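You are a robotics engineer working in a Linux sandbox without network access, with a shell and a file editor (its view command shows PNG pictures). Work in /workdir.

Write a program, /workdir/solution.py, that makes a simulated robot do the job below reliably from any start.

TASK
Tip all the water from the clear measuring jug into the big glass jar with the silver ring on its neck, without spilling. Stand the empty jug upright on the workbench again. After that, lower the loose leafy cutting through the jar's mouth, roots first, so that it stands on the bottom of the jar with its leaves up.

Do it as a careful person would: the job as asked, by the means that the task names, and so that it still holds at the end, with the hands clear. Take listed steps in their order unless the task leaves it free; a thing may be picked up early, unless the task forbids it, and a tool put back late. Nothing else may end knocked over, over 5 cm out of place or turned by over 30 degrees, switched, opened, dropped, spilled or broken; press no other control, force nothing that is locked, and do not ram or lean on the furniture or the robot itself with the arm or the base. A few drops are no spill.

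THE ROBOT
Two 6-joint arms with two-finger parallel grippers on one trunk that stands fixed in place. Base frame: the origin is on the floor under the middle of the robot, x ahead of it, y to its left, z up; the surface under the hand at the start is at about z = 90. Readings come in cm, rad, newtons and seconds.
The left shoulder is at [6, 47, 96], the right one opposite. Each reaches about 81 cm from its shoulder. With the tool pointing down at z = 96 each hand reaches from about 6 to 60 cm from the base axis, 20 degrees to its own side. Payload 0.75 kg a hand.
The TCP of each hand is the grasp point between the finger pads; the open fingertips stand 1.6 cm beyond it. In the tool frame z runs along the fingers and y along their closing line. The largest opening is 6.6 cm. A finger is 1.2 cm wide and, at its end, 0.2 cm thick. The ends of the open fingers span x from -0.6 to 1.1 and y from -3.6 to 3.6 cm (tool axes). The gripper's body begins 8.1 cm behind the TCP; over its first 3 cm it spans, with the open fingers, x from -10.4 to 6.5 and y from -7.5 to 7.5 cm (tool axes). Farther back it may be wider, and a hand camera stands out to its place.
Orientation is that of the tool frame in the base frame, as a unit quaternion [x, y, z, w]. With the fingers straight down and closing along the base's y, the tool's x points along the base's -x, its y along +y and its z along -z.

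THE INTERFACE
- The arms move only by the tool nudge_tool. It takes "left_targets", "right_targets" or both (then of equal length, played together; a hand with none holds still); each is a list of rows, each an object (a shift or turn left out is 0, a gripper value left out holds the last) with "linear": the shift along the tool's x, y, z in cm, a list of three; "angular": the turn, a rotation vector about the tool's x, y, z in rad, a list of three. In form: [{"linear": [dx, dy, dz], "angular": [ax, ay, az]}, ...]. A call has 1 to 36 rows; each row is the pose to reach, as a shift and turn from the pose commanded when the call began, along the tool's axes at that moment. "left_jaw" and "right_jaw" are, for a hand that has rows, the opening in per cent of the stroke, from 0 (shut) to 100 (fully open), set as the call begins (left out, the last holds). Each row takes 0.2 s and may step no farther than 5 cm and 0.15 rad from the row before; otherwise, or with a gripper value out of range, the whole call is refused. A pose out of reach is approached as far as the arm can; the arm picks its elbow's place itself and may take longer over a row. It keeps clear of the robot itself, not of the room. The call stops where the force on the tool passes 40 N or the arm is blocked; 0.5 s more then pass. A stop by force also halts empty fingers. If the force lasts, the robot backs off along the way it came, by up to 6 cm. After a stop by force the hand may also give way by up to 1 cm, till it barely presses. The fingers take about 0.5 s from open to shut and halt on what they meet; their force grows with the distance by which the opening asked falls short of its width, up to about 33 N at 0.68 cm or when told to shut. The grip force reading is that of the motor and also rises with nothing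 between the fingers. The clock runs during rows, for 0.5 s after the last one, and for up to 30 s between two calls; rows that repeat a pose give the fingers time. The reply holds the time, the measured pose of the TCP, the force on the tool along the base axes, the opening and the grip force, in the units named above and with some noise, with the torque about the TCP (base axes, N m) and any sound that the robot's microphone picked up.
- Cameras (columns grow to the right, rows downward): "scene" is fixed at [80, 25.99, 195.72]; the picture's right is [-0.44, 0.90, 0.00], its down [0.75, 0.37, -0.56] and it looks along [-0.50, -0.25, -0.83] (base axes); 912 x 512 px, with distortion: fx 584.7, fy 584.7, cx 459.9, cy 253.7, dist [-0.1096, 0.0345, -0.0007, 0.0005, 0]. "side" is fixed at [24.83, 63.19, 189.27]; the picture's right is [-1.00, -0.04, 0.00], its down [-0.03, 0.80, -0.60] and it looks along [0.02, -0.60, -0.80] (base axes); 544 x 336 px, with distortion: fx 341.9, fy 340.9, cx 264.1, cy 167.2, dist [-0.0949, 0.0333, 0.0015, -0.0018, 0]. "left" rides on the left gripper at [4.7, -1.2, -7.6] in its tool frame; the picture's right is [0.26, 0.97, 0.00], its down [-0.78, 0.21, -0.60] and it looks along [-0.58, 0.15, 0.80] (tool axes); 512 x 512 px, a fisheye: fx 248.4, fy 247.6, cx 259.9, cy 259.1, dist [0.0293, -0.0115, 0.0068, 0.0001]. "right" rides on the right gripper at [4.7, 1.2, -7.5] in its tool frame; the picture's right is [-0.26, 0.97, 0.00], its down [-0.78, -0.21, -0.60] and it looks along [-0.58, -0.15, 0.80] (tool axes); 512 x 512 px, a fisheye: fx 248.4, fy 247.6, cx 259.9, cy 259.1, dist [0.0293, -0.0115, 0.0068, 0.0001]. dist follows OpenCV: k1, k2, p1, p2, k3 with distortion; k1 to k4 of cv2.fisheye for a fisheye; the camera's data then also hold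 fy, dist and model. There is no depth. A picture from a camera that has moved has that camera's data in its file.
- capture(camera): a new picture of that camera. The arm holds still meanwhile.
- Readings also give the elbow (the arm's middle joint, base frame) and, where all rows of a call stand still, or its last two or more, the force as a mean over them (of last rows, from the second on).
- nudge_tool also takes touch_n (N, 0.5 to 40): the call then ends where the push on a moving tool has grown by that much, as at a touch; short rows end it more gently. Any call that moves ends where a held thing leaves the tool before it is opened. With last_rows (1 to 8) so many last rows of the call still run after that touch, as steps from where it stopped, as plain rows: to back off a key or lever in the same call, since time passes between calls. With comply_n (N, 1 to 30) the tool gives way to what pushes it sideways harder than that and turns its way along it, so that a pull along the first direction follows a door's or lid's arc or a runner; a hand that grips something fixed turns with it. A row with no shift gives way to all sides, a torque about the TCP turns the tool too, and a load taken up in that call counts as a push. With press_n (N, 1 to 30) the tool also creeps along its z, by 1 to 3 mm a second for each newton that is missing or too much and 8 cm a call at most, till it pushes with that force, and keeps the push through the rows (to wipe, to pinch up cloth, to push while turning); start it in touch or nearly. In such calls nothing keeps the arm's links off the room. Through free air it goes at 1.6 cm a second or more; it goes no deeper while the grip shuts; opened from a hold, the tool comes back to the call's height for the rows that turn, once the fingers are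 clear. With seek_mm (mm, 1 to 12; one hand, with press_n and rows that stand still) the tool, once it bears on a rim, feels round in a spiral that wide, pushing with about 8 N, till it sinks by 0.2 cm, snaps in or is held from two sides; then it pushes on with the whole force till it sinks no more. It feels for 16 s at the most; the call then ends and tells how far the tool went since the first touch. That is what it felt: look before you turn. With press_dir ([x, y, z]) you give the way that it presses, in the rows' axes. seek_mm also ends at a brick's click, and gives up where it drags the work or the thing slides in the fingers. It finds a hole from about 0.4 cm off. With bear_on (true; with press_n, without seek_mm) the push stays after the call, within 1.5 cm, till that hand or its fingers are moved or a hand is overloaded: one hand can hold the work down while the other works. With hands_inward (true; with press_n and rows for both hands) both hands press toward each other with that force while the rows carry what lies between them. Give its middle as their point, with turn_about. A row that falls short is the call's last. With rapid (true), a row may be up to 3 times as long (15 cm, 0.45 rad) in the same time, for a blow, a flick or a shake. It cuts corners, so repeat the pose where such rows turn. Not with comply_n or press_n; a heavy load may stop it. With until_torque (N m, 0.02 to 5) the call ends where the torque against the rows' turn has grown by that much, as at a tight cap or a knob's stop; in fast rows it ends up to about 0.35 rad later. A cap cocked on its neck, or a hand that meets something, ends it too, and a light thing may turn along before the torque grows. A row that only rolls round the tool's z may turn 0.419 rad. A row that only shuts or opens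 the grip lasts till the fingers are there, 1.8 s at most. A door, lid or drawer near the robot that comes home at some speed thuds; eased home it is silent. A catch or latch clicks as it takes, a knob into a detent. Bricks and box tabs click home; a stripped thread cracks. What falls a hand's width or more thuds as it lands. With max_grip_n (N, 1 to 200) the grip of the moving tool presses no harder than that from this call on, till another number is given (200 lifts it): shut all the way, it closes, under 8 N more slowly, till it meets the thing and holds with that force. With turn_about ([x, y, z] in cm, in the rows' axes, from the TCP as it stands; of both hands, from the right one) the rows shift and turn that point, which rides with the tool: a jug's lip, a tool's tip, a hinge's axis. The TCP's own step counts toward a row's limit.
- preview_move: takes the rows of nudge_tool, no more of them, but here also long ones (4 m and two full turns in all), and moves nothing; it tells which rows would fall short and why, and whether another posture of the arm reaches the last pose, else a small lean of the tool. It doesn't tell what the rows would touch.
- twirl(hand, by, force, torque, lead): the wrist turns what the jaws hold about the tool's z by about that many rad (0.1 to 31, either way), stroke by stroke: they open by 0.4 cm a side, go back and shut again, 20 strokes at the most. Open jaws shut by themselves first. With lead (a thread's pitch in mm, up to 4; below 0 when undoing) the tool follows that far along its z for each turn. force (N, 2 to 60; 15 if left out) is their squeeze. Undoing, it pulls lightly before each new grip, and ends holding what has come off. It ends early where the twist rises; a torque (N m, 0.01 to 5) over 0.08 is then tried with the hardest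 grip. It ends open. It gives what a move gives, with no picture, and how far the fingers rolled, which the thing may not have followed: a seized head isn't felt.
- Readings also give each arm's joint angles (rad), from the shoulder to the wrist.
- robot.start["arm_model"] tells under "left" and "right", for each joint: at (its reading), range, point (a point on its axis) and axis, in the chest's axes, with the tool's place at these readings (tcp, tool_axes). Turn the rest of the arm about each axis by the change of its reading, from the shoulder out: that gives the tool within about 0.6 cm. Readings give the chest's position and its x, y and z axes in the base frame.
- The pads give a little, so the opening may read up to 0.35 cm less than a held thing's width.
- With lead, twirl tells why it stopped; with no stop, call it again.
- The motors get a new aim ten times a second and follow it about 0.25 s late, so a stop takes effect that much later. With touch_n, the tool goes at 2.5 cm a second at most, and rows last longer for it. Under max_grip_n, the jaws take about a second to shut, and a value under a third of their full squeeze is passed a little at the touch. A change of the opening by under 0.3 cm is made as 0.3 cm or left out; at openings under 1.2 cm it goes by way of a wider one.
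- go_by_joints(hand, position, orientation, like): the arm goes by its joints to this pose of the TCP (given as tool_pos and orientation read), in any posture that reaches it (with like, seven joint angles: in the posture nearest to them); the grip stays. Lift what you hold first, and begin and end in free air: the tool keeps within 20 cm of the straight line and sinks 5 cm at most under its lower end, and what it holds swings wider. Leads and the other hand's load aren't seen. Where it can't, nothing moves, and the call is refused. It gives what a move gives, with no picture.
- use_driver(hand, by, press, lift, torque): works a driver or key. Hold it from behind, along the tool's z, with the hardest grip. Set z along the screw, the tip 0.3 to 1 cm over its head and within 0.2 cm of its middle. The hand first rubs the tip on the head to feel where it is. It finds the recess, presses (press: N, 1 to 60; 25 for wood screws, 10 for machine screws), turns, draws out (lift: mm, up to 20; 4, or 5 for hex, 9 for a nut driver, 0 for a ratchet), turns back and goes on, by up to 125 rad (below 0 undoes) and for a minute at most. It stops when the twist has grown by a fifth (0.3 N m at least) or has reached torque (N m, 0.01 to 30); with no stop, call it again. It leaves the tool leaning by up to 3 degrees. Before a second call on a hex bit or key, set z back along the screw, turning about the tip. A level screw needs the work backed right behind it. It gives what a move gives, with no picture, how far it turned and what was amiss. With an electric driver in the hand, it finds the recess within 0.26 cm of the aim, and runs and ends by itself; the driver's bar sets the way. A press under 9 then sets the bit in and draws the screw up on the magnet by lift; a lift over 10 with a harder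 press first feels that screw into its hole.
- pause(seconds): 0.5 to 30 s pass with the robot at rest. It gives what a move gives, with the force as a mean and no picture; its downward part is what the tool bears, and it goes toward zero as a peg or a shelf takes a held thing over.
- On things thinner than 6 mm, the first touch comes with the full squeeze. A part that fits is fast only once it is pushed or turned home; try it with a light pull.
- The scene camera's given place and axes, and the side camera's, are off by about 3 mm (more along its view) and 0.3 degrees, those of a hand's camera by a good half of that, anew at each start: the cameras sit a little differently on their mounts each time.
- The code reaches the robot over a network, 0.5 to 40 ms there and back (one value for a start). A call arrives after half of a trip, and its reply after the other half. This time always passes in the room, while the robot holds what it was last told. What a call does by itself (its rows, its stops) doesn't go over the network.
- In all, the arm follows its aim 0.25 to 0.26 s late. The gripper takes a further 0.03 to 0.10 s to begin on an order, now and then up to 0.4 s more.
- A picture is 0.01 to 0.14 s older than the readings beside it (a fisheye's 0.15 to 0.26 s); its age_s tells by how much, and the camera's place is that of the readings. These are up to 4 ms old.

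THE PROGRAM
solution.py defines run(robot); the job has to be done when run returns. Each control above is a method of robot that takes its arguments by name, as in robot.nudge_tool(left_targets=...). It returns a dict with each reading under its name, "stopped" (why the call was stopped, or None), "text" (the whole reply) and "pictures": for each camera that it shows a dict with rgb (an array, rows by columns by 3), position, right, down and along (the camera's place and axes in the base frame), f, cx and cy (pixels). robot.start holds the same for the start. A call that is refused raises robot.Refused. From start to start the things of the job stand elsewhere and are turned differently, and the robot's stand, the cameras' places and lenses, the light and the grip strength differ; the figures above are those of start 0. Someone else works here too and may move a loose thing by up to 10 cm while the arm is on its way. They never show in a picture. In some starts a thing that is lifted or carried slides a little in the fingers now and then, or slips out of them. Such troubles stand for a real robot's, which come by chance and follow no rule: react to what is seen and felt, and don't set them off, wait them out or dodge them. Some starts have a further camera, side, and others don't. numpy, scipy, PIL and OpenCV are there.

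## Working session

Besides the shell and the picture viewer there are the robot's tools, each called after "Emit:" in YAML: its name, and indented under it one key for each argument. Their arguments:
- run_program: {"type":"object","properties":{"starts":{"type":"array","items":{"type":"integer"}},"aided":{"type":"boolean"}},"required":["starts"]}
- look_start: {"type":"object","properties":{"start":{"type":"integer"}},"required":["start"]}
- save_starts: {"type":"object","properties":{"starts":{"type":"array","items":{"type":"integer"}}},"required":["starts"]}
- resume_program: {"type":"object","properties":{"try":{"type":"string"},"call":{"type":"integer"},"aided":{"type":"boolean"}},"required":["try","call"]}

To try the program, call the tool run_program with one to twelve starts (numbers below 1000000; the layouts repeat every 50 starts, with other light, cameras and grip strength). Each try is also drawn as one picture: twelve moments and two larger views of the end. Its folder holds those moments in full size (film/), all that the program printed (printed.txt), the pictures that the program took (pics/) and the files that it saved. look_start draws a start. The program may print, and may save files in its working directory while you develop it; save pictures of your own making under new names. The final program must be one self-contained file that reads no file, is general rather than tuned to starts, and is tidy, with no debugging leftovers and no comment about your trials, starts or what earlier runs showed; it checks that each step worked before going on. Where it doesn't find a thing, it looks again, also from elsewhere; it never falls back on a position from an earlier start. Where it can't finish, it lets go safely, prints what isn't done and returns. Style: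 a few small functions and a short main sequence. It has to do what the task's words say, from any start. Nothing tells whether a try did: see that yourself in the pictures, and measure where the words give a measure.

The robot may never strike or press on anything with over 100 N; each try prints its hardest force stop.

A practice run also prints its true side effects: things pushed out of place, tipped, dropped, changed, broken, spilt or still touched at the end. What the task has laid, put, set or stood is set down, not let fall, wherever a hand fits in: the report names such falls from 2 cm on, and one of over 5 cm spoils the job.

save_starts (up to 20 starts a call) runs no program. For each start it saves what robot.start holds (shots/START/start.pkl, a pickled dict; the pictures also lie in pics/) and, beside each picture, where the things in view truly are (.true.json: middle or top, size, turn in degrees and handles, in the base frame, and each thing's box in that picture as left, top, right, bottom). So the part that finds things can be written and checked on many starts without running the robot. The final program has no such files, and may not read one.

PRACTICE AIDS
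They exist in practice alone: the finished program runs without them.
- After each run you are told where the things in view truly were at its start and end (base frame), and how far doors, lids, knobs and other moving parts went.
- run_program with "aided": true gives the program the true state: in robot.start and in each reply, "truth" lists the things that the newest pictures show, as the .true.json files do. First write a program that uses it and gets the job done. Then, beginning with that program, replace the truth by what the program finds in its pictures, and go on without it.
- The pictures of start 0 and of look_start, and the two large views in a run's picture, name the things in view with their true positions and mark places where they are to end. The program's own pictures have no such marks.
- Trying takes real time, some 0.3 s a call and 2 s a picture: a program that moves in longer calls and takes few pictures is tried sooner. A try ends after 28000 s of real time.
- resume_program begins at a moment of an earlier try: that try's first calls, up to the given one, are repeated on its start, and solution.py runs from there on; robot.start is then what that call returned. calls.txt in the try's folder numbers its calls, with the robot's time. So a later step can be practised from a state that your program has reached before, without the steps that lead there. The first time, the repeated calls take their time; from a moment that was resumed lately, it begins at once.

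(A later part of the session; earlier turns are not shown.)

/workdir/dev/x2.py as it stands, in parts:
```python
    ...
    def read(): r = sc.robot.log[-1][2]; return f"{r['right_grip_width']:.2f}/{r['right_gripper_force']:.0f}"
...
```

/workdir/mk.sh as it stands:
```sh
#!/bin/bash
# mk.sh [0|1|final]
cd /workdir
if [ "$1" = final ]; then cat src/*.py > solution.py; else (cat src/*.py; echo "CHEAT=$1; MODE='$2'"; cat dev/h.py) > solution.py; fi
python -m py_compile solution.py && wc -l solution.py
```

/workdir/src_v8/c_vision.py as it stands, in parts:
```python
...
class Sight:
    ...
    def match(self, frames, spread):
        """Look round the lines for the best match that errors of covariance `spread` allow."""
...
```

```bash
cd /workdir; grep -H "!!" runs/0[23]*/log.txt | grep -v FAKE | cut -c1-260 | tail -70
```

```text
runs/021_start10/log.txt:  !! moved 191 pothos cutting [39.4, -34.6, 103.9] 122.0 -> [39.5, -34.3, 103.9] 121.0 tilt 0
runs/021_start10/log.txt:  !! moved 202 pothos cutting [39.5, -34.3, 103.9] 121.0 -> [39.8, -33.7, 104.0] 125.0 tilt 3
runs/021_start10/log.txt:  !! moved 203 pothos cutting [39.8, -33.7, 104.0] 125.0 -> [39.9, -33.3, 103.9] 123.0 tilt 0
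runs/021_start10/log.txt:  !! moved 218 pothos cutting [39.9, -33.3, 103.9] 123.0 -> [40.1, -32.8, 103.9] 124.0 tilt 2
runs/021_start10/log.txt:  !! moved 219 pothos cutting [40.1, -32.8, 103.9] 124.0 -> [40.2, -32.5, 103.9] 124.0 tilt 0
runs/021_start10/log.txt:  !! moved 232 pothos cutting [40.2, -32.5, 103.9] 124.0 -> [40.5, -31.8, 104.0] 125.0 tilt 3
runs/021_start10/log.txt:  !! moved 233 pothos cutting [40.5, -31.8, 104.0] 125.0 -> [40.6, -31.4, 103.9] 123.0 tilt 0
runs/021_start10/log.txt:  !! moved 248 pothos cutting [40.6, -31.4, 103.9] 123.0 -> [40.8, -30.9, 103.9] 130.0 tilt 2
runs/021_start10/log.txt:  !! moved 249 pothos cutting [40.8, -30.9, 103.9] 130.0 -> [40.8, -30.4, 103.9] 128.0 tilt 0
runs/021_start10/log.txt:  !! moved 261 pothos cutting [40.8, -30.4, 103.9] 128.0 -> [41.8, -29.3, 104.1] 142.0 tilt 3
runs/021_start10/log.txt:  !! moved 262 pothos cutting [41.8, -29.3, 104.1] 142.0 -> [42.1, -28.2, 104.1] 141.0 tilt 3
runs/021_start10/log.txt:  !! moved 267 pothos cutting [42.1, -28.2, 104.1] 141.0 -> [42.5, -26.1, 104.6] 154.0 tilt 3
runs/021_start10/log.txt:  !! moved 272 pothos cutting [42.4, -26.1, 104.6] 154.0 -> [42.5, -27.3, 104.5] 154.0 tilt 4
runs/021_start10/log.txt:  !! moved 273 pothos cutting [42.5, -27.3, 104.5] 154.0 -> [42.4, -26.3, 104.5] 153.0 tilt 3
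runs/021_start10/log.txt:  !! moved 278 pothos cutting [42.4, -26.6, 104.6] 154.0 -> [42.1, -23.7, 105.0] 167.0 tilt 6
runs/021_start10/log.txt:  !! moved 279 pothos cutting [42.1, -23.7, 105.0] 167.0 -> [42.1, -24.0, 105.0] 167.0 tilt 5
runs/021_start10/log.txt:  !! moved 280 pothos cutting [42.1, -24.0, 105.0] 167.0 -> [42.0, -24.3, 105.2] 168.0 tilt 3
runs/021_start10/log.txt:  !! moved 281 pothos cutting [42.0, -24.3, 105.2] 168.0 -> [42.0, -24.7, 105.2] 168.0 tilt 1
runs/021_start10/log.txt:  !! moved 282 pothos cutting [42.0, -24.7, 105.2] 168.0 -> [41.7, -24.3, 105.1] 168.0 tilt 3
runs/021_start10/log.txt:  !! moved 283 pothos cutting [41.7, -24.3, 105.1] 168.0 -> [41.9, -23.8, 105.2] 167.0 tilt 6
runs/021_start10/log.txt:  !! moved 288 pothos cutting [42.0, -23.8, 105.2] 167.0 -> [42.2, -25.2, 105.0] 167.0 tilt 4
runs/021_start10/log.txt:  !! moved 289 pothos cutting [42.2, -25.2, 105.0] 167.0 -> [41.9, -24.1, 105.1] 166.0 tilt 4
runs/022_start0/log.txt:  !! moved 41 pothos cutting [27.2, -18.3, 104.7] 51.0 -> [27.1, -18.8, 104.4] 51.0 tilt 4
runs/022_start0/log.txt:  !! moved 42 pothos cutting [27.1, -18.8, 104.4] 51.0 -> [26.7, -18.7, 104.4] 51.0 tilt 4
runs/022_start0/log.txt:  !! moved 43 pothos cutting [26.7, -18.7, 104.4] 51.0 -> [27.0, -19.8, 103.9] 51.0 tilt 0
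runs/022_start10/log.txt:  !! moved 104 pothos cutting [44.2, 7.6, 104.6] -179.0 -> [44.3, 7.6, 104.3] -179.0 tilt 0
runs/022_start13/log.txt:  !! moved 104 pothos cutting [42.0, 11.2, 104.3] -94.0 -> [41.7, 10.9, 104.3] -94.0 tilt 0
runs/022_start13/log.txt:  !! moved 105 pothos cutting [41.7, 10.9, 104.3] -94.0 -> [41.2, 10.9, 104.3] -95.0 tilt 2
runs/022_start13/log.txt:  !! moved 106 pothos cutting [41.2, 10.9, 104.3] -95.0 -> [41.9, 10.9, 104.3] -96.0 tilt 0
runs/022_start19/log.txt:  !! moved 102 pothos cutting [50.0, 0.1, 104.5] 128.0 -> [50.2, 0.6, 104.3] 128.0 tilt 0
runs/022_start19/log.txt:  !! moved 104 pothos cutting [50.2, 0.7, 104.3] 128.0 -> [50.2, 1.1, 104.3] 132.0 tilt 0
runs/022_start20/log.txt:  !! moved 112 pothos cutting [37.3, 11.1, 104.5] -115.0 -> [37.4, 11.4, 104.4] -115.0 tilt 0
runs/022_start26/log.txt:  !! moved 109 pothos cutting [55.1, 1.5, 104.4] -104.0 -> [55.3, 1.7, 104.3] -104.0 tilt 0
runs/022_start9/log.txt:  !! moved 53 pothos cutting [39.6, -13.6, 103.8] 143.0 -> [38.9, -13.2, 103.9] 144.0 tilt 0
runs/023_start23/log.txt:  !! moved 234 pothos cutting [35.0, 1.8, 104.6] -178.0 -> [35.1, 1.7, 104.3] -178.0 tilt 0
runs/023_start25/log.txt:  !! moved 125 measuring jug [37.6, 16.6, 97.4] 91.0 -> [37.6, 16.3, 97.2] 91.0 tilt 0
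runs/023_start28/log.txt:  !! moved 261 pothos cutting [41.5, 2.3, 104.3] 124.0 -> [43.7, 1.5, 107.4] 123.0 tilt 7
runs/023_start28/log.txt:  !! moved 262 pothos cutting [43.7, 1.5, 107.4] 123.0 -> [41.5, 1.9, 104.7] 132.0 tilt 5
runs/023_start28/log.txt:  !! moved 263 pothos cutting [41.5, 1.9, 104.7] 132.0 -> [42.0, 2.3, 104.4] 128.0 tilt 1
runs/023_start53/log.txt:  !! moved 127 measuring jug [30.9, 19.4, 97.4] -84.0 -> [31.0, 19.7, 97.2] -84.0 tilt 0
runs/023_start62/log.txt:  !! moved 127 measuring jug [42.5, 23.1, 97.5] 179.0 -> [43.1, 23.3, 97.3] 178.0 tilt 0
runs/023_start62/log.txt:  !! moved 235 pothos cutting [42.2, 2.6, 104.3] -87.0 -> [41.8, 2.8, 104.2] -87.0 tilt 2
runs/023_start62/log.txt:  !! moved 236 pothos cutting [41.8, 2.8, 104.2] -87.0 -> [42.1, 2.4, 104.3] -88.0 tilt 0
runs/024_start51/log.txt:  !! moved 205 measuring jug [45.3, 10.9, 97.4] 161.0 -> [45.7, 10.7, 97.2] 161.0 tilt 0
runs/024_start55/log.txt:  !! moved 170 measuring jug [37.0, 27.5, 97.7] 170.0 -> [37.2, 27.7, 97.5] 173.0 tilt 3
runs/024_start55/log.txt:  !! moved 171 measuring jug [37.2, 27.7, 97.5] 173.0 -> [37.2, 27.9, 97.3] 172.0 tilt 1
runs/024_start58/log.txt:  !! moved 90 measuring jug [33.3, 34.0, 97.8] -147.0 -> [33.5, 34.1, 97.2] -144.0 tilt 0
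runs/024_start64/log.txt:  !! moved 50 measuring jug [31.0, 36.7, 97.2] 74.0 -> [31.4, 36.8, 97.2] 70.0 tilt 0
runs/024_start64/log.txt:  !! moved 169 pothos cutting [35.5, -23.6, 103.9] 15.0 -> [36.6, -24.1, 104.1] 23.0 tilt 1
runs/025_start50/log.txt:  !! moved 37 measuring jug [27.1, 35.0, 97.4] 131.0 -> [26.9, 34.9, 97.2] 131.0 tilt 0
runs/025_start50/log.txt:  !! moved 214 pothos cutting [26.0, -18.2, 104.6] 46.0 -> [25.9, -18.8, 104.3] 47.0 tilt 3
runs/025_start50/log.txt:  !! moved 218 pothos cutting [25.4, -18.6, 104.4] 47.0 -> [25.6, -19.5, 103.9] 47.0 tilt 0
runs/025_start52/log.txt:  !! moved 236 pothos cutting [36.7, 5.6, 104.2] -133.0 -> [36.5, 5.3, 104.3] -132.0 tilt 0
runs/025_start56/log.txt:  !! moved 33 measuring jug [44.3, 21.8, 97.2] -69.0 -> [44.7, 21.8, 97.2] -65.0 tilt 0
runs/025_start56/log.txt:  !! moved 236 pothos cutting [39.3, 0.9, 104.3] -153.0 -> [39.3, 1.4, 104.3] -150.0 tilt 0
runs/025_start57/log.txt:  !! moved 128 measuring jug [32.7, 24.6, 97.3] 177.0 -> [32.9, 24.8, 97.2] 177.0 tilt 0
runs/025_start59/log.txt:  !! moved 173 pothos cutting [39.7, -13.1, 103.8] 143.0 -> [39.1, -12.8, 103.9] 143.0 tilt 0
runs/025_start60/log.txt:  !! moved 127 measuring jug [47.4, 28.8, 97.4] -133.0 -> [47.6, 28.9, 97.2] -126.0 tilt 0
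runs/025_start76/log.txt:  !! moved 289 pothos cutting [54.0, 1.4, 104.4] -91.0 -> [52.6, 0.6, 104.3] -69.0 tilt 0
runs/032_start66/log.txt:  !! moved 129 measuring jug [33.3, 14.9, 97.4] -180.0 -> [33.7, 14.9, 97.2] -180.0 tilt 0
runs/032_start66/log.txt:  !! call 188 nudge_tool plant>fetch ['heard: thud', 'stopped in row 8 (right hand): the held thing left the tool; the commanded pose is now the measured one']
runs/032_start67/log.txt:  !! moved 36 measuring jug [33.7, 32.4, 97.2] -63.0 -> [33.9, 32.6, 97.2] -63.0 tilt 0
runs/032_start67/log.txt:  !! moved 37 measuring jug [33.9, 32.6, 97.2] -63.0 -> [34.0, 33.0, 97.2] -64.0 tilt 0
runs/032_start68/log.txt:  !! moved 259 pothos cutting [31.7, 10.0, 104.3] -121.0 -> [31.4, 9.7, 104.3] -121.0 tilt 0
runs/034_start70/log.txt:  !! moved 118 measuring jug [33.8, 34.0, 97.4] 102.0 -> [33.7, 33.6, 97.2] 101.0 tilt 0
runs/034_start70/log.txt:  !! moved 230 pothos cutting [36.1, 11.0, 104.5] -101.0 -> [36.2, 11.3, 104.3] -101.0 tilt 0
runs/034_start73/log.txt:  !! moved 225 pothos cutting [35.1, 2.1, 104.6] -178.0 -> [35.1, 2.0, 104.3] -178.0 tilt 0
runs/034_start75/log.txt:  !! moved 119 measuring jug [37.4, 16.5, 97.4] 92.0 -> [37.4, 16.2, 97.2] 92.0 tilt 0
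runs/034_start77/log.txt:  !! moved 119 measuring jug [38.3, 28.9, 97.4] -148.0 -> [38.7, 29.1, 97.2] -148.0 tilt 0
runs/034_start78/log.txt:  !! moved 33 measuring jug [36.8, 36.0, 97.2] -48.0 -> [37.0, 36.2, 97.2] -48.0 tilt 0
```

```bash
cd /workdir; ls runs | wc -l; ls runs | tail -20
```

```text
111
027_start63
028_start63
029_start63
030_start63
031_start63
032_start63
032_start65
032_start66
032_start67
032_start68
032_start69
033_start66
034_start63
034_start70
034_start72
034_start73
034_start74
034_start75
034_start77
034_start78
```

```bash
cd /workdir; grep -H "left the tool" runs/*/log.txt runs/*/printed.txt 2>/dev/null | cut -c1-220; echo; grep -H "!! call" runs/0[23]*/log.txt | cut -c1-240 | tail -30; echo; grep -n "" runs/032_start66/log.txt | sed -n '30,70p' | cut -c1-300
```

```text
runs/012_start3/log.txt:  !! call 81 nudge_tool stand_jug>set_down ['stopped in row 6 (left hand): the held thing left the tool; the commanded pose is now the measured one']
runs/015_start10/log.txt:  !! call 99 nudge_tool pour ['heard: thud', 'stopped in row 8 (left hand): the held thing left the tool; the commanded pose is now the measured one']
runs/015_start14/log.txt:  !! call 284 nudge_tool plant ['heard: thud', 'stopped in row 5 (right hand): the held thing left the tool; the commanded pose is now the measured one']
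runs/016_start0/log.txt:  !! call 202 nudge_tool plant>fetch ['stopped in row 6 (right hand): the held thing left the tool; the commanded pose is now the measured one']
runs/016_start10/log.txt:  !! call 189 nudge_tool plant>fetch ['stopped in row 10 (right hand): the held thing left the tool; the commanded pose is now the measured one']
runs/016_start14/log.txt:  !! call 523 nudge_tool let_go ['heard: thud', 'stopped in row 11 (right hand): the held thing left the tool; the commanded pose is now the measured one']
runs/016_start7/log.txt:  !! call 282 nudge_tool plant>fetch ['stopped in row 10 (right hand): the held thing left the tool; the commanded pose is now the measured one']
runs/032_start66/log.txt:  !! call 188 nudge_tool plant>fetch ['heard: thud', 'stopped in row 8 (right hand): the held thing left the tool; the commanded pose is now the measured one']
runs/012_start3/printed.txt:stand_jug: the left arm was stopped: stopped in row 6 (left hand): the held thing left the tool; the commanded pose is now the measured one
runs/015_start10/printed.txt:pour: the left arm was stopped: stopped in row 8 (left hand): the held thing left the tool; the commanded pose is now the measured one
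runs/015_start14/printed.txt:plant: the right arm was stopped: stopped in row 5 (right hand): the held thing left the tool; the commanded pose is now the measured one
runs/016_start0/printed.txt:plant: the right arm was stopped: stopped in row 6 (right hand): the held thing left the tool; the commanded pose is now the measured one
runs/016_start10/printed.txt:plant: the right arm was stopped: stopped in row 10 (right hand): the held thing left the tool; the commanded pose is now the measured one
runs/016_start14/printed.txt:let go: the right arm was stopped: stopped in row 11 (right hand): the held thing left the tool; the commanded pose is now the measured one
runs/016_start7/printed.txt:plant: the right arm was stopped: stopped in row 10 (right hand): the held thing left the tool; the commanded pose is now the measured one
runs/032_start66/printed.txt:plant: the right arm was stopped: stopped in row 8 (right hand): the held thing left the tool; the commanded pose is now the measured one
runs/033_start66/printed.txt:293.8 [29.67, -10.25, 131.47] 0.0 stopped in row 2 (right hand): the held thing left the tool; the commanded pose is now the measured one

runs/032_start66/log.txt:  !! call 188 nudge_tool plant>fetch ['heard: thud', 'stopped in row 8 (right hand): the held thing left the tool; the commanded pose is now the measured one']

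30:21 n163 t262 plant>fetch>grip jar/s:1.00*1.0 jar/l:1.00*1.0 cut/s:0.89*1.0 cut/l:0.63*1.0 cut/r:0.98*0.7 ev 3.3 | err [-0.04  0.25 -0.   -0.42] jar [-0.29 -0.22] b [-0.   0.1 -0.   2.9  0.7  1. ] [ 0.9  0.2  0.1 -0.5  2.7 -3.5]
31:22 n169 t268 plant>fetch>grip jar/s:1.00*1.0 jar/l:0.91*1.0 cut/s:0.87*1.0 cut/l:0.63*1.0 cut/r:1.00*0.6 ev 3.2 | err [-0.05  0.15 -0.01 -0.82] jar [-0.17 -0.26] b [-0.1  0.2 -0.   2.9  0.7  1. ] [ 0.9  0.2 -0.  -0.8  2.9 -3.3]
32:23 n176 t275 plant>fetch jar/s:1.00*1.0 jar/l:0.99*1.0 cut/s:0.90*1.0 cut/l:0.65*1.0 cut/r:0.99*0.5 ev 3.0 | tilt 2 true [ -0.62 -17.76   5.69] err [ 0.08 -0.37 -0.46] was [-0.24  0.29 -0.26] rot [ 0.  1. -2.] w 0.14 b [ 0.9  0.1  0.1 -0.2  2.8 -3.7]
33:  plan cutting 0.95 ('right', array([ 0.47, -0.05, 21.54]), 23, 154)
34:24 n182 t284 plant>fetch jar/s:1.00*1.0 jar/l:1.00*1.0 cut/s:0.88*1.0 cut/l:0.98*0.7 cut/r:0.98*0.5 ev 3.1 | tilt 2 true [ -0.54 -17.79   5.88] err [ 0.05 -0.37 -0.22] was [ 0.19 -0.17 -0.41] rot [ 0.  1. -0.] w 0.14 b [ 0.8  0.1 -0.2 -0.1  2.6 -3.9]
35:25 n187 t290 plant>fetch jar/s:1.00*1.0 jar/l:1.00*1.0 cut/s:0.89*1.0 cut/l:0.76*0.6 cut/r:1.00*0.5 ev 3.0 | tilt 3 true [ 0.13 -6.82 21.46] err [ 0.23 -0.11 -0.54] was [-0.36 -1.25 -1.09] rot [-1. -0. -2.] w 0.14 b [ 0.4  0.4 -0.3 -0.9  0.7 -1.6]
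36:  !! call 188 nudge_tool plant>fetch ['heard: thud', 'stopped in row 8 (right hand): the held thing left the tool; the commanded pose is now the measured one']
37:26 n192 t295 let_go jar/s:0.99*1.0 jar/l:0.98*1.0 cut/s:0.27*1.0 cut/l:0.35*0.7 cut/r:0.16*0.5 ev 0.0 | tilt 0 true [-0.5  -0.43  0.4 ] err [ 0.75  0.76 19.38] was [ 0.57  0.68 19.33] rot [-0. -0. 16.] w 0.0 b 
38:  release cutting est z 19.73 true 0.4000000000000057 tilt 0 Fz [-13.9, 1.4]
39:27 n204 t314 let_go jar/s:1.00*1.0 jar/l:0.98*1.0 ev 3.9 | err [-0.23 -0.2   0.01 -0.11] jar [-0.23 -0.2 ] b [-0.7 -0.6  0.5  2.9 -2.   0.8]
40:27 n204 t314 let_go jar/s:0.99*1.0 jar/l:0.97*1.0 jug/s:0.88*1.0 jug/l:0.82*0.2 jug/r:0.71*0.1 ev 1.7 | err [ 0.3   0.16 -0.02 -0.85] jar [-0.24 -0.27] b [-0.6 -0.6  0.5  2.7 -2.1  0.7] [ 0.2  0.7 -0.2 -2.5  0.3  1. ]
41:27 n204 t314 let_go jar/s:0.99*1.0 jar/l:0.98*1.0 cut/s:0.60*1.0 cut/l:0.79*1.0 ev 2.4 | err [-0.03  0.37 -0.37 -0.65] jar [-0.26 -0.33] b [-0.7 -0.6  0.5  2.5 -2.   1.1]
42:28 n210 t353 plant>survey jar/s:0.98*1.0 jar/l:0.98*1.0 jar/r:0.92*0.4 ev 4.2 | err [-0.13 -0.1  -0.   -0.01] jar [-0.13 -0.1 ] b [-0.3 -0.5  0.4  2.2  0.5  0.6] [-0.6  0.4 -0.3 -1.4 -3.4  0.1]
43:28 n210 t353 plant>survey jar/s:1.00*1.0 jar/l:0.98*1.0 jar/r:0.93*0.3 cut/s:0.63*1.0 cut/l:0.57*1.0 cut/r:1.00*0.2 ev 2.5 | err [-0.04  0.06 -0.34 -0.26] jar [-0.06 -0.1 ] b [-0.3 -0.5  0.3  2.7  0.7  0.1] [-0.6  0.1 -0.3  0.6 -3.3 -2.7]
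44:end 210 t 353.4 real 863 [([33.7, 14.9, 97.2], -180.0, 0), ([29.8, -8.7, 98.7], 50.0, 0), ([34.0, -10.7, 104.3], 138.0, 0)]
```

```bash
cd /workdir; python - <<'E'
import re,glob,numpy as np
for f in sorted(glob.glob('runs/*/log.txt')):
    for l in open(f):
        m=re.match(r'\s+!! moved (\d+) (.*?) \[(.*?)\] (\S+) -> \[(.*?)\] (\S+) tilt (\S+)',l)
        if m:
            a=np.array(eval(m[3]));b=np.array(eval(m[5]))
            if np.linalg.norm((a-b)[:2])>2.5: print(f,l.strip())
E
ls runs | awk -F_ '{print $1}' | sort | uniq -c | tr '\n' ' '; ls runs/034_start70; tail -5 runs/034_start70/calls.txt | cut -c1-200
```

```text
runs/013_start6/log.txt !! moved 123 pothos cutting [42.5, -20.9, 108.2] 168.0 -> [47.1, -18.3, 106.3] 168.0 tilt 7
runs/013_start6/log.txt !! moved 124 pothos cutting [47.1, -18.3, 106.3] 168.0 -> [40.8, -19.6, 109.4] 166.0 tilt 7
runs/013_start6/log.txt !! moved 125 pothos cutting [40.8, -19.6, 109.4] 166.0 -> [36.6, -22.0, 103.9] 156.0 tilt 0
runs/013_start6/log.txt !! moved 168 pothos cutting [41.2, -2.6, 122.8] 169.0 -> [43.3, -0.5, 122.0] 166.0 tilt 8
runs/015_start10/log.txt !! moved 100 measuring jug [34.1, -24.0, 11.5] 176.0 -> [57.3, -36.1, 4.8] -25.0 tilt 86
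runs/015_start7/log.txt !! moved 104 measuring jug [40.7, 3.4, 115.5] -164.0 -> [40.2, 5.9, 117.0] -172.0 tilt 79
runs/015_start7/log.txt !! moved 105 measuring jug [40.2, 5.9, 117.0] -172.0 -> [40.3, 9.3, 117.2] 176.0 tilt 77
runs/015_start7/log.txt !! moved 110 measuring jug [40.2, 9.8, 117.2] -168.0 -> [29.8, 7.1, 94.8] -125.0 tilt 86
runs/016_start10/log.txt !! moved 192 pothos cutting [42.3, -2.9, 119.2] 164.0 -> [39.9, -4.4, 120.8] 164.0 tilt 3
runs/016_start10/log.txt !! moved 193 pothos cutting [39.9, -4.4, 120.8] 164.0 -> [36.4, -5.1, 121.0] 165.0 tilt 4
runs/016_start18/log.txt !! moved 222 big mason jar [32.3, 4.2, 98.7] 61.0 -> [33.3, 6.9, 99.3] 70.0 tilt 13
runs/016_start20/log.txt !! moved 227 big mason jar [36.8, 6.1, 98.7] -151.0 -> [38.1, 2.0, 99.4] -153.0 tilt 27
runs/016_start20/log.txt !! moved 228 big mason jar [38.1, 2.0, 99.4] -153.0 -> [40.3, -6.1, 94.9] -163.0 tilt 90
runs/016_start7/log.txt !! moved 283 pothos cutting [35.1, -31.4, 105.5] 64.0 -> [38.7, -16.3, 103.9] -125.0 tilt 0
runs/018_start16/log.txt !! moved 39 big mason jar [29.7, -8.6, 99.0] 51.0 -> [28.0, -5.4, 98.8] 50.0 tilt 1
runs/021_start10/log.txt !! moved 278 pothos cutting [42.4, -26.6, 104.6] 154.0 -> [42.1, -23.7, 105.0] 167.0 tilt 6
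      1 003       1 004       1 005       1 006       1 007       2 008       4 009       1 010       1 011       1 012       6 013       6 014      12 015      12 016       1 017       1 018       6 019       1 020       1 021       8 022       8 023       4 024      10 025       1 026       1 027       1 028       1 029       1 030       1 031       6 032       1 033       8 034 calls.txt
film
film.png
log.pkl
log.txt
pics
printed.txt
snaps.pkl
solution.py
239 339.6 s capture
240 339.7 s capture
241 339.7 s capture
242 345.7 s nudge_tool
243 350.1 s nudge_tool
```

```bash
cd /workdir; ./mk.sh 0 moved
```

```text
1318 solution.py
```

Emit:
run_program:
  starts: [102,105,108,111]
  aided: true

```text
start 102: the program ran to its end; ended at 557 s after 295 calls; force stops 0; side effects: none; picture: runs/035_start102/film.png
truly, at the start (base frame, cm): measuring jug middle [40.3, 26.0, 97.2], turned 155.0 degrees; big mason jar middle [35.1, 1.1, 98.7], turned 119.0 degrees; workbench top top [63.5, -23.0, 90.0], turned -90.0 degrees; pothos cutting middle [39.2, -17.2, 103.9], turned 134.0 degrees; mason jar top [35.1, 1.1, 90.4], turned 119.0 degrees; bottle opener middle [40.5, 55.4, 90.6], turned -146.0 degrees; case clip middle [52.8, 57.1, 91.3], turned to -0.0 degrees (shut 0.0, open 90.0); pliers middle [56.4, -49.1, 90.8], turned -90.0 degrees; second drone motor middle [56.7, -31.2, 91.9], turned to -0.0 degrees (shut 0.0, open 360.0); 9 mm heat-shrink tube middle [61.2, 52.9, 90.6], turned -90.0 degrees; 9 mm heat-shrink tube middle [61.1, 53.9, 90.6], turned -90.0 degrees; 9 mm heat-shrink tube middle [61.1, 54.9, 90.6], turned -90.0 degrees; 9 mm heat-shrink tube middle [61.2, 55.9, 90.6], turned -90.0 degrees; 9 mm heat-shrink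 tube middle [61.2, 56.9, 90.6], turned -90.0 degrees; 9 mm heat-shrink tube middle [61.2, 57.9, 90.6], turned -90.0 degrees; 9 mm heat-shrink tube middle [61.1, 59.6, 90.6], turned -90.0 degrees
truly, at the end (base frame, cm): measuring jug middle [40.6, 25.9, 97.2], turned 154.0 degrees; big mason jar middle [35.1, 1.1, 98.7], turned 119.0 degrees; workbench top top [63.5, -23.0, 90.0], turned -90.0 degrees; pothos cutting middle [36.8, 5.4, 104.3], turned -138.0 degrees; jar ring middle [35.1, 1.1, 106.6], turned 119.0 degrees; bottle opener middle [40.5, 55.4, 90.6], turned -146.0 degrees
truly, parts that move: case clip turns from 0 (shut) to 90 (open) degrees: -0 at the start, -0 to -0 on the way, -0 at the end; second drone motor turns from 0 (shut) to 360 (open) degrees: -0 at the start, -0 to -0 on the way, -0 at the end; kitchen scale tare button slides from 0 (shut) to 2 (open) mm: -0 at the start, -0 to -0 on the way, -0 at the end; key ring turns from -5 (shut) to 150 (open) degrees: -0.5 at the start, -0.5 to -0.5 on the way, -0.5 at the end; second drone motor turns from 0 (shut) to 360 (open) degrees: -0 at the start, -0 to -0 on the way, -0 at the end; second drone motor turns from 0 (shut) to 360 (open) degrees: -0 at the start, -0 to -0 on the way, -0 at the end
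pour: the jug is not where it was
plant: the cutting is not where it was

start 105: the program ran to its end; ended at 554 s after 290 calls; force stops 0; side effects: none; picture: runs/035_start105/film.png
truly, at the start (base frame, cm): measuring jug middle [37.0, 26.3, 97.2], turned 171.0 degrees; big mason jar middle [31.6, 1.7, 98.7], turned 30.0 degrees; workbench top top [58.5, -23.0, 90.0], turned -90.0 degrees; pothos cutting middle [29.4, -25.8, 103.9], turned 139.0 degrees; mason jar top [31.6, 1.7, 90.4], turned 30.0 degrees; bottle opener middle [35.5, 55.4, 90.6], turned -146.0 degrees; key ring middle [38.7, 57.5, 90.3], turned to -0.5 degrees (shut -5.0, open 150.0); case clip middle [47.8, 57.1, 91.3], turned to -0.0 degrees (shut 0.0, open 90.0); pliers middle [51.4, -49.1, 90.8], turned -90.0 degrees; second drone motor middle [51.7, -31.2, 91.9], turned to -0.0 degrees (shut 0.0, open 360.0); 9 mm heat-shrink tube middle [56.2, 52.9, 90.6], turned -90.0 degrees; 9 mm heat-shrink tube middle [56.1, 53.9, 90.6], turned -90.0 degrees; 9 mm heat-shrink tube middle [56.1, 54.9, 90.6], turned -90.0 degrees; 9 mm heat-shrink tube middle [56.2, 55.9, 90.6], turned -90.0 degrees; 9 mm heat-shrink tube middle [56.2, 56.9, 90.6], turned -90.0 degrees; 9 mm heat-shrink tube middle [56.2, 57.9, 90.6], turned -90.0 degrees
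truly, at the end (base frame, cm): measuring jug middle [37.3, 25.2, 97.2], turned 167.0 degrees; big mason jar middle [31.6, 1.7, 98.7], turned 30.0 degrees; workbench top top [58.5, -23.0, 90.0], turned -90.0 degrees; pothos cutting middle [36.1, 4.4, 104.3], turned -171.0 degrees; mason jar top [31.6, 1.7, 90.4], turned 30.0 degrees; bottle opener middle [35.5, 55.4, 90.6], turned -146.0 degrees; jar ring middle [31.6, 1.7, 106.6], turned 30.0 degrees; second drone motor middle [51.7, -31.2, 91.9], turned to -0.0 degrees (shut 0.0, open 360.0); pliers middle [51.4, -49.1, 90.8], turned -90.0 degrees
truly, parts that move: key ring turns from -5 (shut) to 150 (open) degrees: -0.5 at the start, -0.5 to -0.5 on the way, -0.5 at the end; case clip turns from 0 (shut) to 90 (open) degrees: -0 at the start, -0 to -0 on the way, -0 at the end; second drone motor turns from 0 (shut) to 360 (open) degrees: -0 at the start, -0 to -0 on the way, -0 at the end; kitchen scale tare button slides from 0 (shut) to 2 (open) mm: -0 at the start, -0 to -0 on the way, -0 at the end; second drone motor turns from 0 (shut) to 360 (open) degrees: -0 at the start, -0 to -0 on the way, -0 at the end; second drone motor turns from 0 (shut) to 360 (open) degrees: -0 at the start, -0 to -0 on the way, -0 at the end
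pour: the jug is not where it was
plant: the cutting is not where it was

start 108: the program ran to its end; ended at 544 s after 282 calls; force stops 0; side effects: none; picture: runs/035_start108/film.png
truly, at the start (base frame, cm): measuring jug middle [32.1, 33.5, 97.2], turned -158.0 degrees; big mason jar middle [28.5, -8.6, 98.7], turned -115.0 degrees; workbench top top [58.5, -18.0, 90.0], turned -90.0 degrees; pothos cutting middle [33.1, -26.1, 103.9], turned 77.0 degrees; mason jar top [28.5, -8.6, 90.4], turned -115.0 degrees; bottle opener middle [35.5, 60.4, 90.6], turned -146.0 degrees; key ring middle [38.7, 62.5, 90.3], turned to -0.5 degrees (shut -5.0, open 150.0); pliers middle [51.4, -44.1, 90.8], turned -90.0 degrees; case clip middle [47.8, 62.1, 91.3], turned to -0.0 degrees (shut 0.0, open 90.0); kitchen scale tare button middle [53.9, 31.5, 91.9], slid to -0.0 (shut 0.0, open 0.2); sponge middle [58.0, -53.5, 91.6]; 9 mm heat-shrink tube middle [56.2, 57.9, 90.6], turned -90.0 degrees; 9 mm heat-shrink tube middle [56.1, 58.9, 90.6], turned -90.0 degrees; second drone motor middle [51.7, -26.2, 91.9], turned to -0.0 degrees (shut 0.0, open 360.0); 9 mm heat-shrink tube middle [56.1, 59.9, 90.6], turned -90.0 degrees; 9 mm heat-shrink tube middle [56.2, 60.9, 90.6], turned -90.0 degrees
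truly, at the end (base frame, cm): measuring jug middle [32.5, 33.6, 97.2], turned -158.0 degrees; big mason jar middle [28.5, -8.6, 98.7], turned -115.0 degrees; workbench top top [58.5, -18.0, 90.0], turned -90.0 degrees; pothos cutting middle [31.8, -12.2, 104.3], turned 111.0 degrees; mason jar top [28.5, -8.6, 90.4], turned -115.0 degrees; jar ring middle [28.5, -8.6, 106.6], turned -115.0 degrees; bottle opener middle [35.5, 60.4, 90.6], turned -146.0 degrees; pliers middle [51.4, -44.1, 90.8], turned -90.0 degrees
truly, parts that move: key ring turns from -5 (shut) to 150 (open) degrees: -0.5 at the start, -0.5 to -0.5 on the way, -0.5 at the end; case clip turns from 0 (shut) to 90 (open) degrees: -0 at the start, -0 to -0 on the way, -0 at the end; kitchen scale tare button slides from 0 (shut) to 2 (open) mm: -0 at the start, -0 to -0 on the way, -0 at the end; second drone motor turns from 0 (shut) to 360 (open) degrees: -0 at the start, -0 to -0 on the way, -0 at the end; second drone motor turns from 0 (shut) to 360 (open) degrees: -0 at the start, -0 to -0 on the way, -0 at the end; second drone motor turns from 0 (shut) to 360 (open) degrees: -0 at the start, -0 to -0 on the way, -0 at the end; second drone motor turns from 0 (shut) to 360 (open) degrees: -0 at the start, -0 to -0 on the way, -0 at the end; second drone motor turns from 0 (shut) to 360 (open) degrees: -0 at the start, -0 to -0 on the way, -0 at the end
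pour: the jug is not where it was
plant: the cutting is not where it was

start 111: the program ran to its end; ended at 543 s after 291 calls; force stops 0; side effects: none; picture: runs/035_start111/film.png
truly, at the start (base frame, cm): measuring jug middle [34.3, 34.5, 97.2], turned -55.0 degrees; big mason jar middle [34.8, 3.4, 98.7], turned 56.0 degrees; workbench top top [58.5, -18.0, 90.0], turned -90.0 degrees; pothos cutting middle [29.4, -13.2, 103.9], turned -23.0 degrees; mason jar top [34.8, 3.4, 90.4], turned 56.0 degrees; bottle opener middle [35.5, 60.4, 90.6], turned -146.0 degrees; key ring middle [38.7, 62.5, 90.3], turned to -0.5 degrees (shut -5.0, open 150.0); pliers middle [51.4, -44.1, 90.8], turned -90.0 degrees; case clip middle [47.8, 62.1, 91.3], turned to -0.0 degrees (shut 0.0, open 90.0); 4 mm heat-shrink tube middle [50.8, 57.6, 90.7], turned -90.0 degrees; 4 mm heat-shrink tube middle [51.0, 58.1, 90.7], turned -90.0 degrees; 4 mm heat-shrink tube middle [51.1, 58.5, 90.7], turned -90.0 degrees; 4 mm heat-shrink tube middle [51.0, 58.9, 90.7], turned -90.0 degrees; 4 mm heat-shrink tube middle [51.1, 59.3, 90.7], turned -90.0 degrees; 4 mm heat-shrink tube middle [51.0, 59.7, 90.7], turned -90.0 degrees; 4 mm heat-shrink tube middle [50.9, 60.1, 90.7], turned -89.0 degrees
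truly, at the end (base frame, cm): measuring jug middle [34.5, 34.9, 97.2], turned -51.0 degrees; big mason jar middle [34.8, 3.4, 98.7], turned 57.0 degrees; workbench top top [58.5, -18.0, 90.0], turned -90.0 degrees; pothos cutting middle [31.4, 6.2, 104.3], turned -64.0 degrees; mason jar top [34.8, 3.4, 90.4], turned 57.0 degrees; jar ring middle [34.8, 3.4, 106.6], turned 57.0 degrees; bottle opener middle [35.5, 60.4, 90.6], turned -146.0 degrees; pliers middle [51.4, -44.1, 90.8], turned -90.0 degrees; second drone motor middle [51.7, -26.2, 91.9], turned to -0.0 degrees (shut 0.0, open 360.0)
truly, parts that move: key ring turns from -5 (shut) to 150 (open) degrees: -0.5 at the start, -0.5 to -0.5 on the way, -0.5 at the end; case clip turns from 0 (shut) to 90 (open) degrees: -0 at the start, -0 to -0 on the way, -0 at the end; second drone motor turns from 0 (shut) to 360 (open) degrees: -0 at the start, -0 to -0 on the way, -0 at the end; kitchen scale tare button slides from 0 (shut) to 2 (open) mm: -0 at the start, -0 to -0 on the way, -0 at the end; second drone motor turns from 0 (shut) to 360 (open) degrees: -0 at the start, -0 to -0 on the way, -0 at the end; second drone motor turns from 0 (shut) to 360 (open) degrees: -0 at the start, -0 to -0 on the way, -0 at the end; second drone motor turns from 0 (shut) to 360 (open) degrees: -0 at the start, -0 to -0 on the way, -0 at the end; second drone motor turns from 0 (shut) to 360 (open) degrees: -0 at the start, -0 to -0 on the way, -0 at the end
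pour: the jug is not where it was
plant: the cutting is not where it was
```

```bash
cd /workdir; grep -H "!!\|release" runs/035*/log.txt | cut -c1-200; python dev/lip.py 035
```

```text
runs/035_start102/log.txt:  !! FAKE jug [3.67 3.42]
runs/035_start102/log.txt:  !! FAKE jar [ 1.38 -7.29]
runs/035_start102/log.txt:  release jug est z -0.35 true -0.09999999999999432 tilt 1 Fz [-7.6, -4.1, 5.1, 1.7, 3.6, 3.1, 4.8, 4.5, 9.3, 3.6]
runs/035_start102/log.txt:  !! FAKE cutting [ 5.12 -1.84]
runs/035_start102/log.txt:  !! FAKE jar [5.69 4.52]
runs/035_start102/log.txt:  release cutting est z 0.34 true 0.20000000000000284 tilt 1 Fz [6.4, -4.3, -0.7, 6.2, 3.6, 4.5, 5.4, 5.1, 7.9, 7.8]
runs/035_start105/log.txt:  !! FAKE jug [-0.83 -5.28]
runs/035_start105/log.txt:  !! FAKE jar [-7.3   3.89]
runs/035_start105/log.txt:  release jug est z -0.25 true -0.09999999999999432 tilt 1 Fz [-7.5, -4.5, 5.8, 1.6, 0.8, 2.8, 6.3, 5.9, 9.9, 4.1]
runs/035_start105/log.txt:  !! FAKE cutting [-3.82  8.14]
runs/035_start105/log.txt:  !! FAKE jar [-2.19 -8.92]
runs/035_start105/log.txt:  release cutting est z 0.02 true 0.5 tilt 0 Fz [5.6, -3.5, 3.0, 2.1, 6.9, 5.7, 5.4, 5.5, 5.4, 5.1]
runs/035_start108/log.txt:  !! FAKE jug [ 4.93 -0.91]
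runs/035_start108/log.txt:  !! FAKE jar [-2.17 -3.45]
runs/035_start108/log.txt:  release jug est z -0.32 true -0.09999999999999432 tilt 1 Fz [2.8, -10.1, 6.3, 2.1, 1.3, 4.8, 6.7, 5.2, 10.1, -2.6]
runs/035_start108/log.txt:  !! FAKE cutting [3.59 3.56]
runs/035_start108/log.txt:  !! FAKE jar [-5.03 -2.8 ]
runs/035_start108/log.txt:  release cutting est z 0.34 true 0.4000000000000057 tilt 0 Fz [4.9, 5.9, -4.8, 0.5, 5.5, 4.9, 5.7, 3.1, 8.3, -1.5]
runs/035_start111/log.txt:  !! FAKE jug [ 0.29 -4.35]
runs/035_start111/log.txt:  !! moved 10 measuring jug [34.3, 34.5, 97.2] -55.0 -> [34.4, 34.2, 97.4] -55.0 tilt 2
runs/035_start111/log.txt:  !! moved 20 measuring jug [34.4, 34.2, 97.4] -54.0 -> [34.5, 34.5, 97.2] -54.0 tilt 0
runs/035_start111/log.txt:  !! FAKE jar [ 1.15 -6.28]
runs/035_start111/log.txt:  release jug est z -0.26 true -0.20000000000000284 tilt 2 Fz [-0.4, -5.1, 4.9, -3.3, -3.1, 3.5, 2.3, 3.8, 9.5, 2.9]
runs/035_start111/log.txt:  !! moved 139 measuring jug [34.8, 34.7, 97.3] -51.0 -> [34.5, 34.9, 97.2] -51.0 tilt 0
runs/035_start111/log.txt:  !! FAKE cutting [3.67 3.42]
runs/035_start111/log.txt:  !! FAKE jar [-1.02  4.19]
runs/035_start111/log.txt:  release cutting est z 0.34 true 0.4000000000000057 tilt 0 Fz [5.7, -5.4, 5.1, 3.5, 5.9, 5.4, 5.1, 4.9, 5.5, 8.2, 10.5, 1.3]
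start102 69°(1.3,-0.2,3.4,r1) 75°(1.6,-0.1,3.4,r2) 81°(1.4,-0.0,3.7,r2) 86°(1.4,-0.2,3.8,r2) 93°(1.6,-0.1,4.1,r2)
start105 67°(1.5,-0.2,3.1,r2) 73°(1.2,-0.1,2.8,r2) 79°(1.2,-0.0,3.0,r2) 85°(1.4,-0.1,3.2,r2) 91°(1.3,-0.2,3.1,r2) 95°(1.1,-0.1,3.2,r2)
start108 68°(1.2,-0.1,2.9,r1) 74°(1.2,0.0,2.9,r1) 80°(1.2,0.1,3.2,r2) 86°(1.0,0.1,3.4,r2) 92°(1.1,0.1,3.3,r2)
start111 69°(1.1,0.5,3.1,r2) 75°(1.2,0.5,3.1,r3) 80°(0.9,0.6,3.1,r3) 86°(0.9,0.5,3.3,r3) 92°(0.9,0.6,3.6,r3)
```

View /workdir/runs/035_start111/film.png

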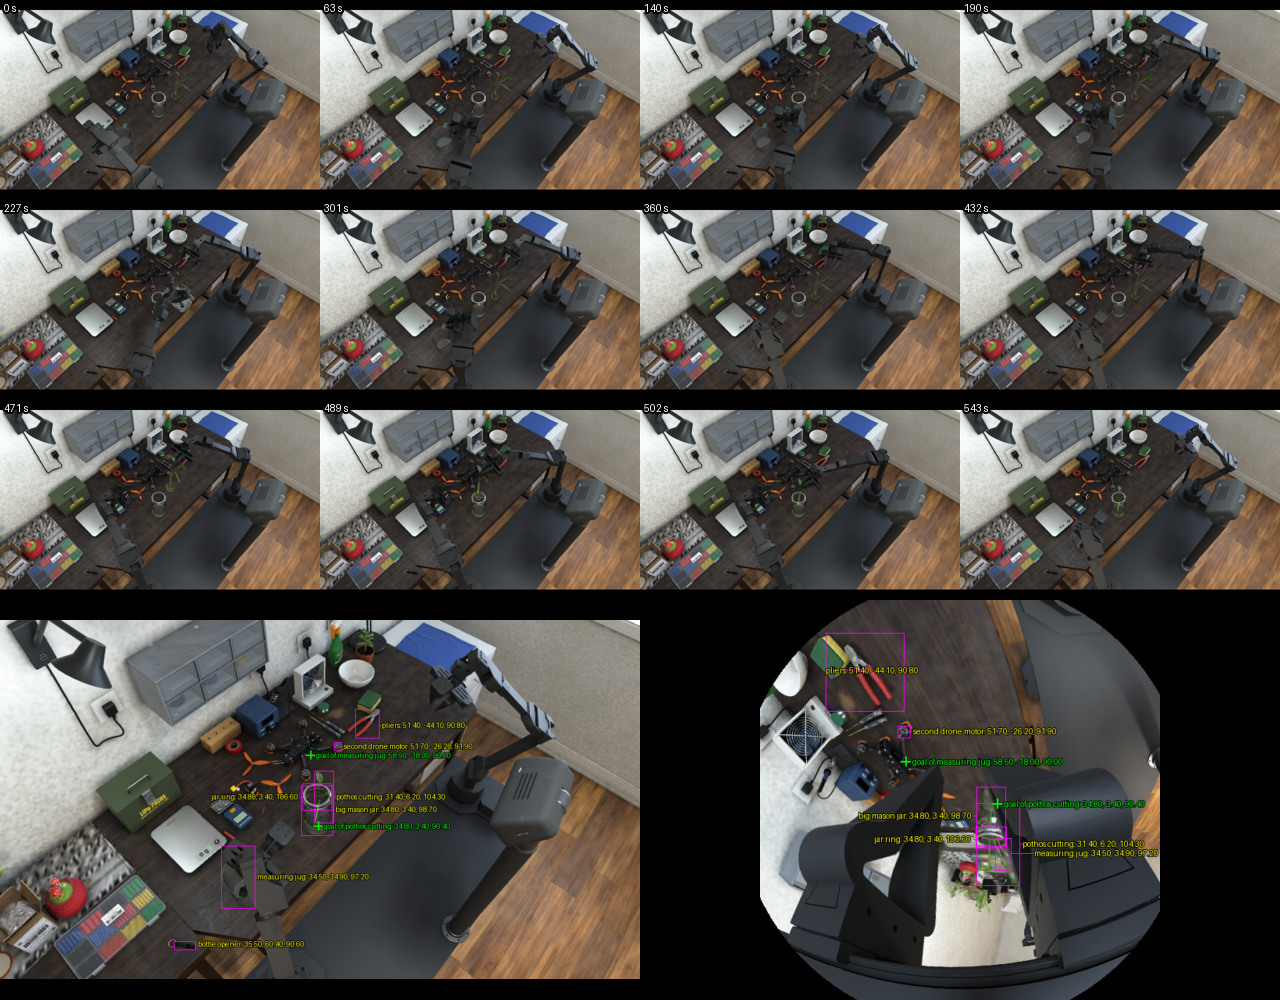

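```bash
cd /workdir; cat runs/033_start66/printed.txt | cut -c1-200; tail -25 runs/033_start66/solution.py; ls runs/033_start66 runs/033_start66/pics | head -60; sed -n '170,192p' runs/032_start66/calls.txt
```

```text
291.1 [29.33, -16.07, 132.11] 0.14 None
292.0 [29.57, -13.52, 131.55] 0.14 None
293.8 [29.67, -10.25, 131.47] 0.0 stopped in row 2 (right hand): the held thing left the tool; the commanded pose is now the measured one
294.5 [29.53, -9.6, 131.62] 0.0 None
295.3 [29.56, -9.01, 131.66] 0.0 None
def standing(x, y, yaw=0.0):
    return shift(x, y, BENCH) @ turn("z", yaw)


def upright(pose):
    return standing(*pose[:2, 3], heading(pose))


def line(start, end, count):
    """Poses evenly spaced from start to end."""
    return start @ from_vector(np.linspace(0, 1, count)[:, None] * to_vector(inv(start) @ end))


def grid(*axes):
    return [a.ravel() for a in np.meshgrid(*axes, indexing="ij")]



ROWS=[{'linear': [0.15663468082649956, 0.33657557518529835, 0.14249755435605138], 'angular': [-0.012311251330467333, 0.007721115726077936, -0.013358920131999087]}, {'linear': [0.46990404247947026, 1.0097267255559013, 0.4274926630681577], 'angular': [-0.036933753991402016, 0.023163347178233835, -0.04007676039599721]}, {'linear': [0.9398080849589121, 2.0194534511117963, 0.8549853261363012], 'angular': [-0.07386750798280403, 0.04632669435646755, -0.0801535207919944]}, {'linear': [1.066246106404293, 3.5098242882453414, 1.0909097364785403], 'angular': [-0.12775139755333528, 0.05192897718402217, -0.10261619442912068]}, {'linear': [1.1668515606514802, 5.036578021454384, 1.3120128021946975], 'angular': [-0.18292831574119983, 0.056180900580748934, -0.12372149027825917]}, {'linear': [1.2676027168490975, 6.563371724924128, 1.5327358068204582], 'angular': [-0.23811735464760836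, 0.06040911004647825, -0.14479994155514977]}, {'linear': [1.33486645897014, 7.581249307169589, 1.679629620942702], 'angular': [-0.274916791597635, 0.06321470761734854, -0.15883728791884283]}, {'linear': [1.3684983300306328, 8.09018809829232, 1.7530765280038203], 'angular': [-0.2933185364769809, 0.06461353464211216, -0.1658514639630292]}]; S='right'
def run(robot):
    P=[np.eye(4)]+[from_vector(r['linear']+r['angular']) for r in ROWS]
    for a,b in [(0, 2), (2, 4), (4, 6), (6, 7), (7, 8)]:
        r=robot.nudge_tool(**{S+'_targets':[dict(linear=v[:3].tolist(),angular=v[3:].tolist()) for v in to_vector(inv(P[a])@np.array(P[a+1:b+1]))]})
        print(r['t'],r[S+'_tool_pos'],r[S+'_grip_width'],r['stopped'])
        for c in 'left','right': robot.capture(camera=c)
runs/033_start66:
calls.txt
film
film.png
pics
printed.txt
solution.py

runs/033_start66/pics:
216_right.json
216_right.png
218_left.json
218_left.png
219_right.json
219_right.png
221_left.json
221_left.png
222_right.json
222_right.png
224_left.json
224_left.png
225_right.json
225_right.png
227_left.json
227_left.png
228_right.json
228_right.png
230_left.json
230_left.png
231_right.json
231_right.png
170 270.4 s nudge_tool
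171 272.4 s nudge_tool
172 274.1 s nudge_tool
173 275.1 s pause
174 275.1 s capture
175 275.1 s capture
176 275.2 s capture
177 278.3 s nudge_tool
178 283.1 s nudge_tool
179 284.1 s pause
180 284.1 s capture
181 284.1 s capture
182 284.1 s capture
183 289.0 s nudge_tool
184 290.0 s pause
185 290.0 s capture
186 290.1 s capture
187 290.1 s capture
188 294.1 s nudge_tool
189 295.1 s pause
190 295.1 s capture
191 295.1 s capture
192 295.2 s capture
```

```bash
cd /workdir; ./mk.sh final; awk 'length>120 {print FILENAME": "FNR": "length}' src/*.py; python - <<'E'
import ast,re,collections
s=open('solution.py').read(); t=ast.parse(s)
names=collections.Counter(n.id for n in ast.walk(t) if isinstance(n,ast.Name) and isinstance(n.ctx,ast.Load))
attrs=collections.Counter(n.attr for n in ast.walk(t) if isinstance(n,ast.Attribute) and isinstance(n.ctx,ast.Load))
for n in ast.walk(t):
    if isinstance(n,(ast.FunctionDef,ast.ClassDef)) and not names[n.name] and not attrs[n.name]: print('unused def',n.name)
    if isinstance(n,ast.Name) and isinstance(n.ctx,ast.Store) and not names[n.id] and n.id!='_': print('unused name',n.id,n.lineno)
    if isinstance(n,ast.Attribute) and isinstance(n.ctx,ast.Store) and not attrs[n.attr]: print('unused attr',n.attr,n.lineno)
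    if isinstance(n,ast.FunctionDef):
        used={x.id for x in ast.walk(n) if isinstance(x,ast.Name) and isinstance(x.ctx,ast.Load)}
        for a in n.args.args:
            if a.arg not in used and a.arg!='self': print('unused arg',n.name,a.arg)
        for x in ast.walk(n):
            if isinstance(x,ast.Name) and isinstance(x.ctx,ast.Store) and x.id not in used and x.id!='_': print('unused local',n.name,x.id)
        if n.end_lineno-n.lineno>20: print('long',n.name,n.end_lineno-n.lineno)
E
python -m pyflakes solution.py 2>&1 | head
```

```text
1215 solution.py
src/b_things.py: 63: 122
src/b_things.py: 106: 123
src/c_vision.py: 169: 124
src/d_kinematics.py: 49: 128
src/e_arm.py: 52: 122
src/f_scene.py: 29: 136
src/f_scene.py: 56: 131
src/f_scene.py: 60: 121
src/f_scene.py: 106: 121
src/g_plan.py: 14: 126
src/g_plan.py: 41: 121
src/g_plan.py: 161: 122
src/g_plan.py: 180: 123
src/g_plan.py: 182: 131
src/g_plan.py: 189: 128
src/h_steps.py: 109: 122
unused def wrap
unused def line
long best_plan 23
long fetch 25
unused def __init__
unused def __init__
unused def __init__
unused def __init__
unused def __init__
unused def __init__
unused def __init__
unused def __init__
unused def __init__
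python3.13: No module named pyflakes
```

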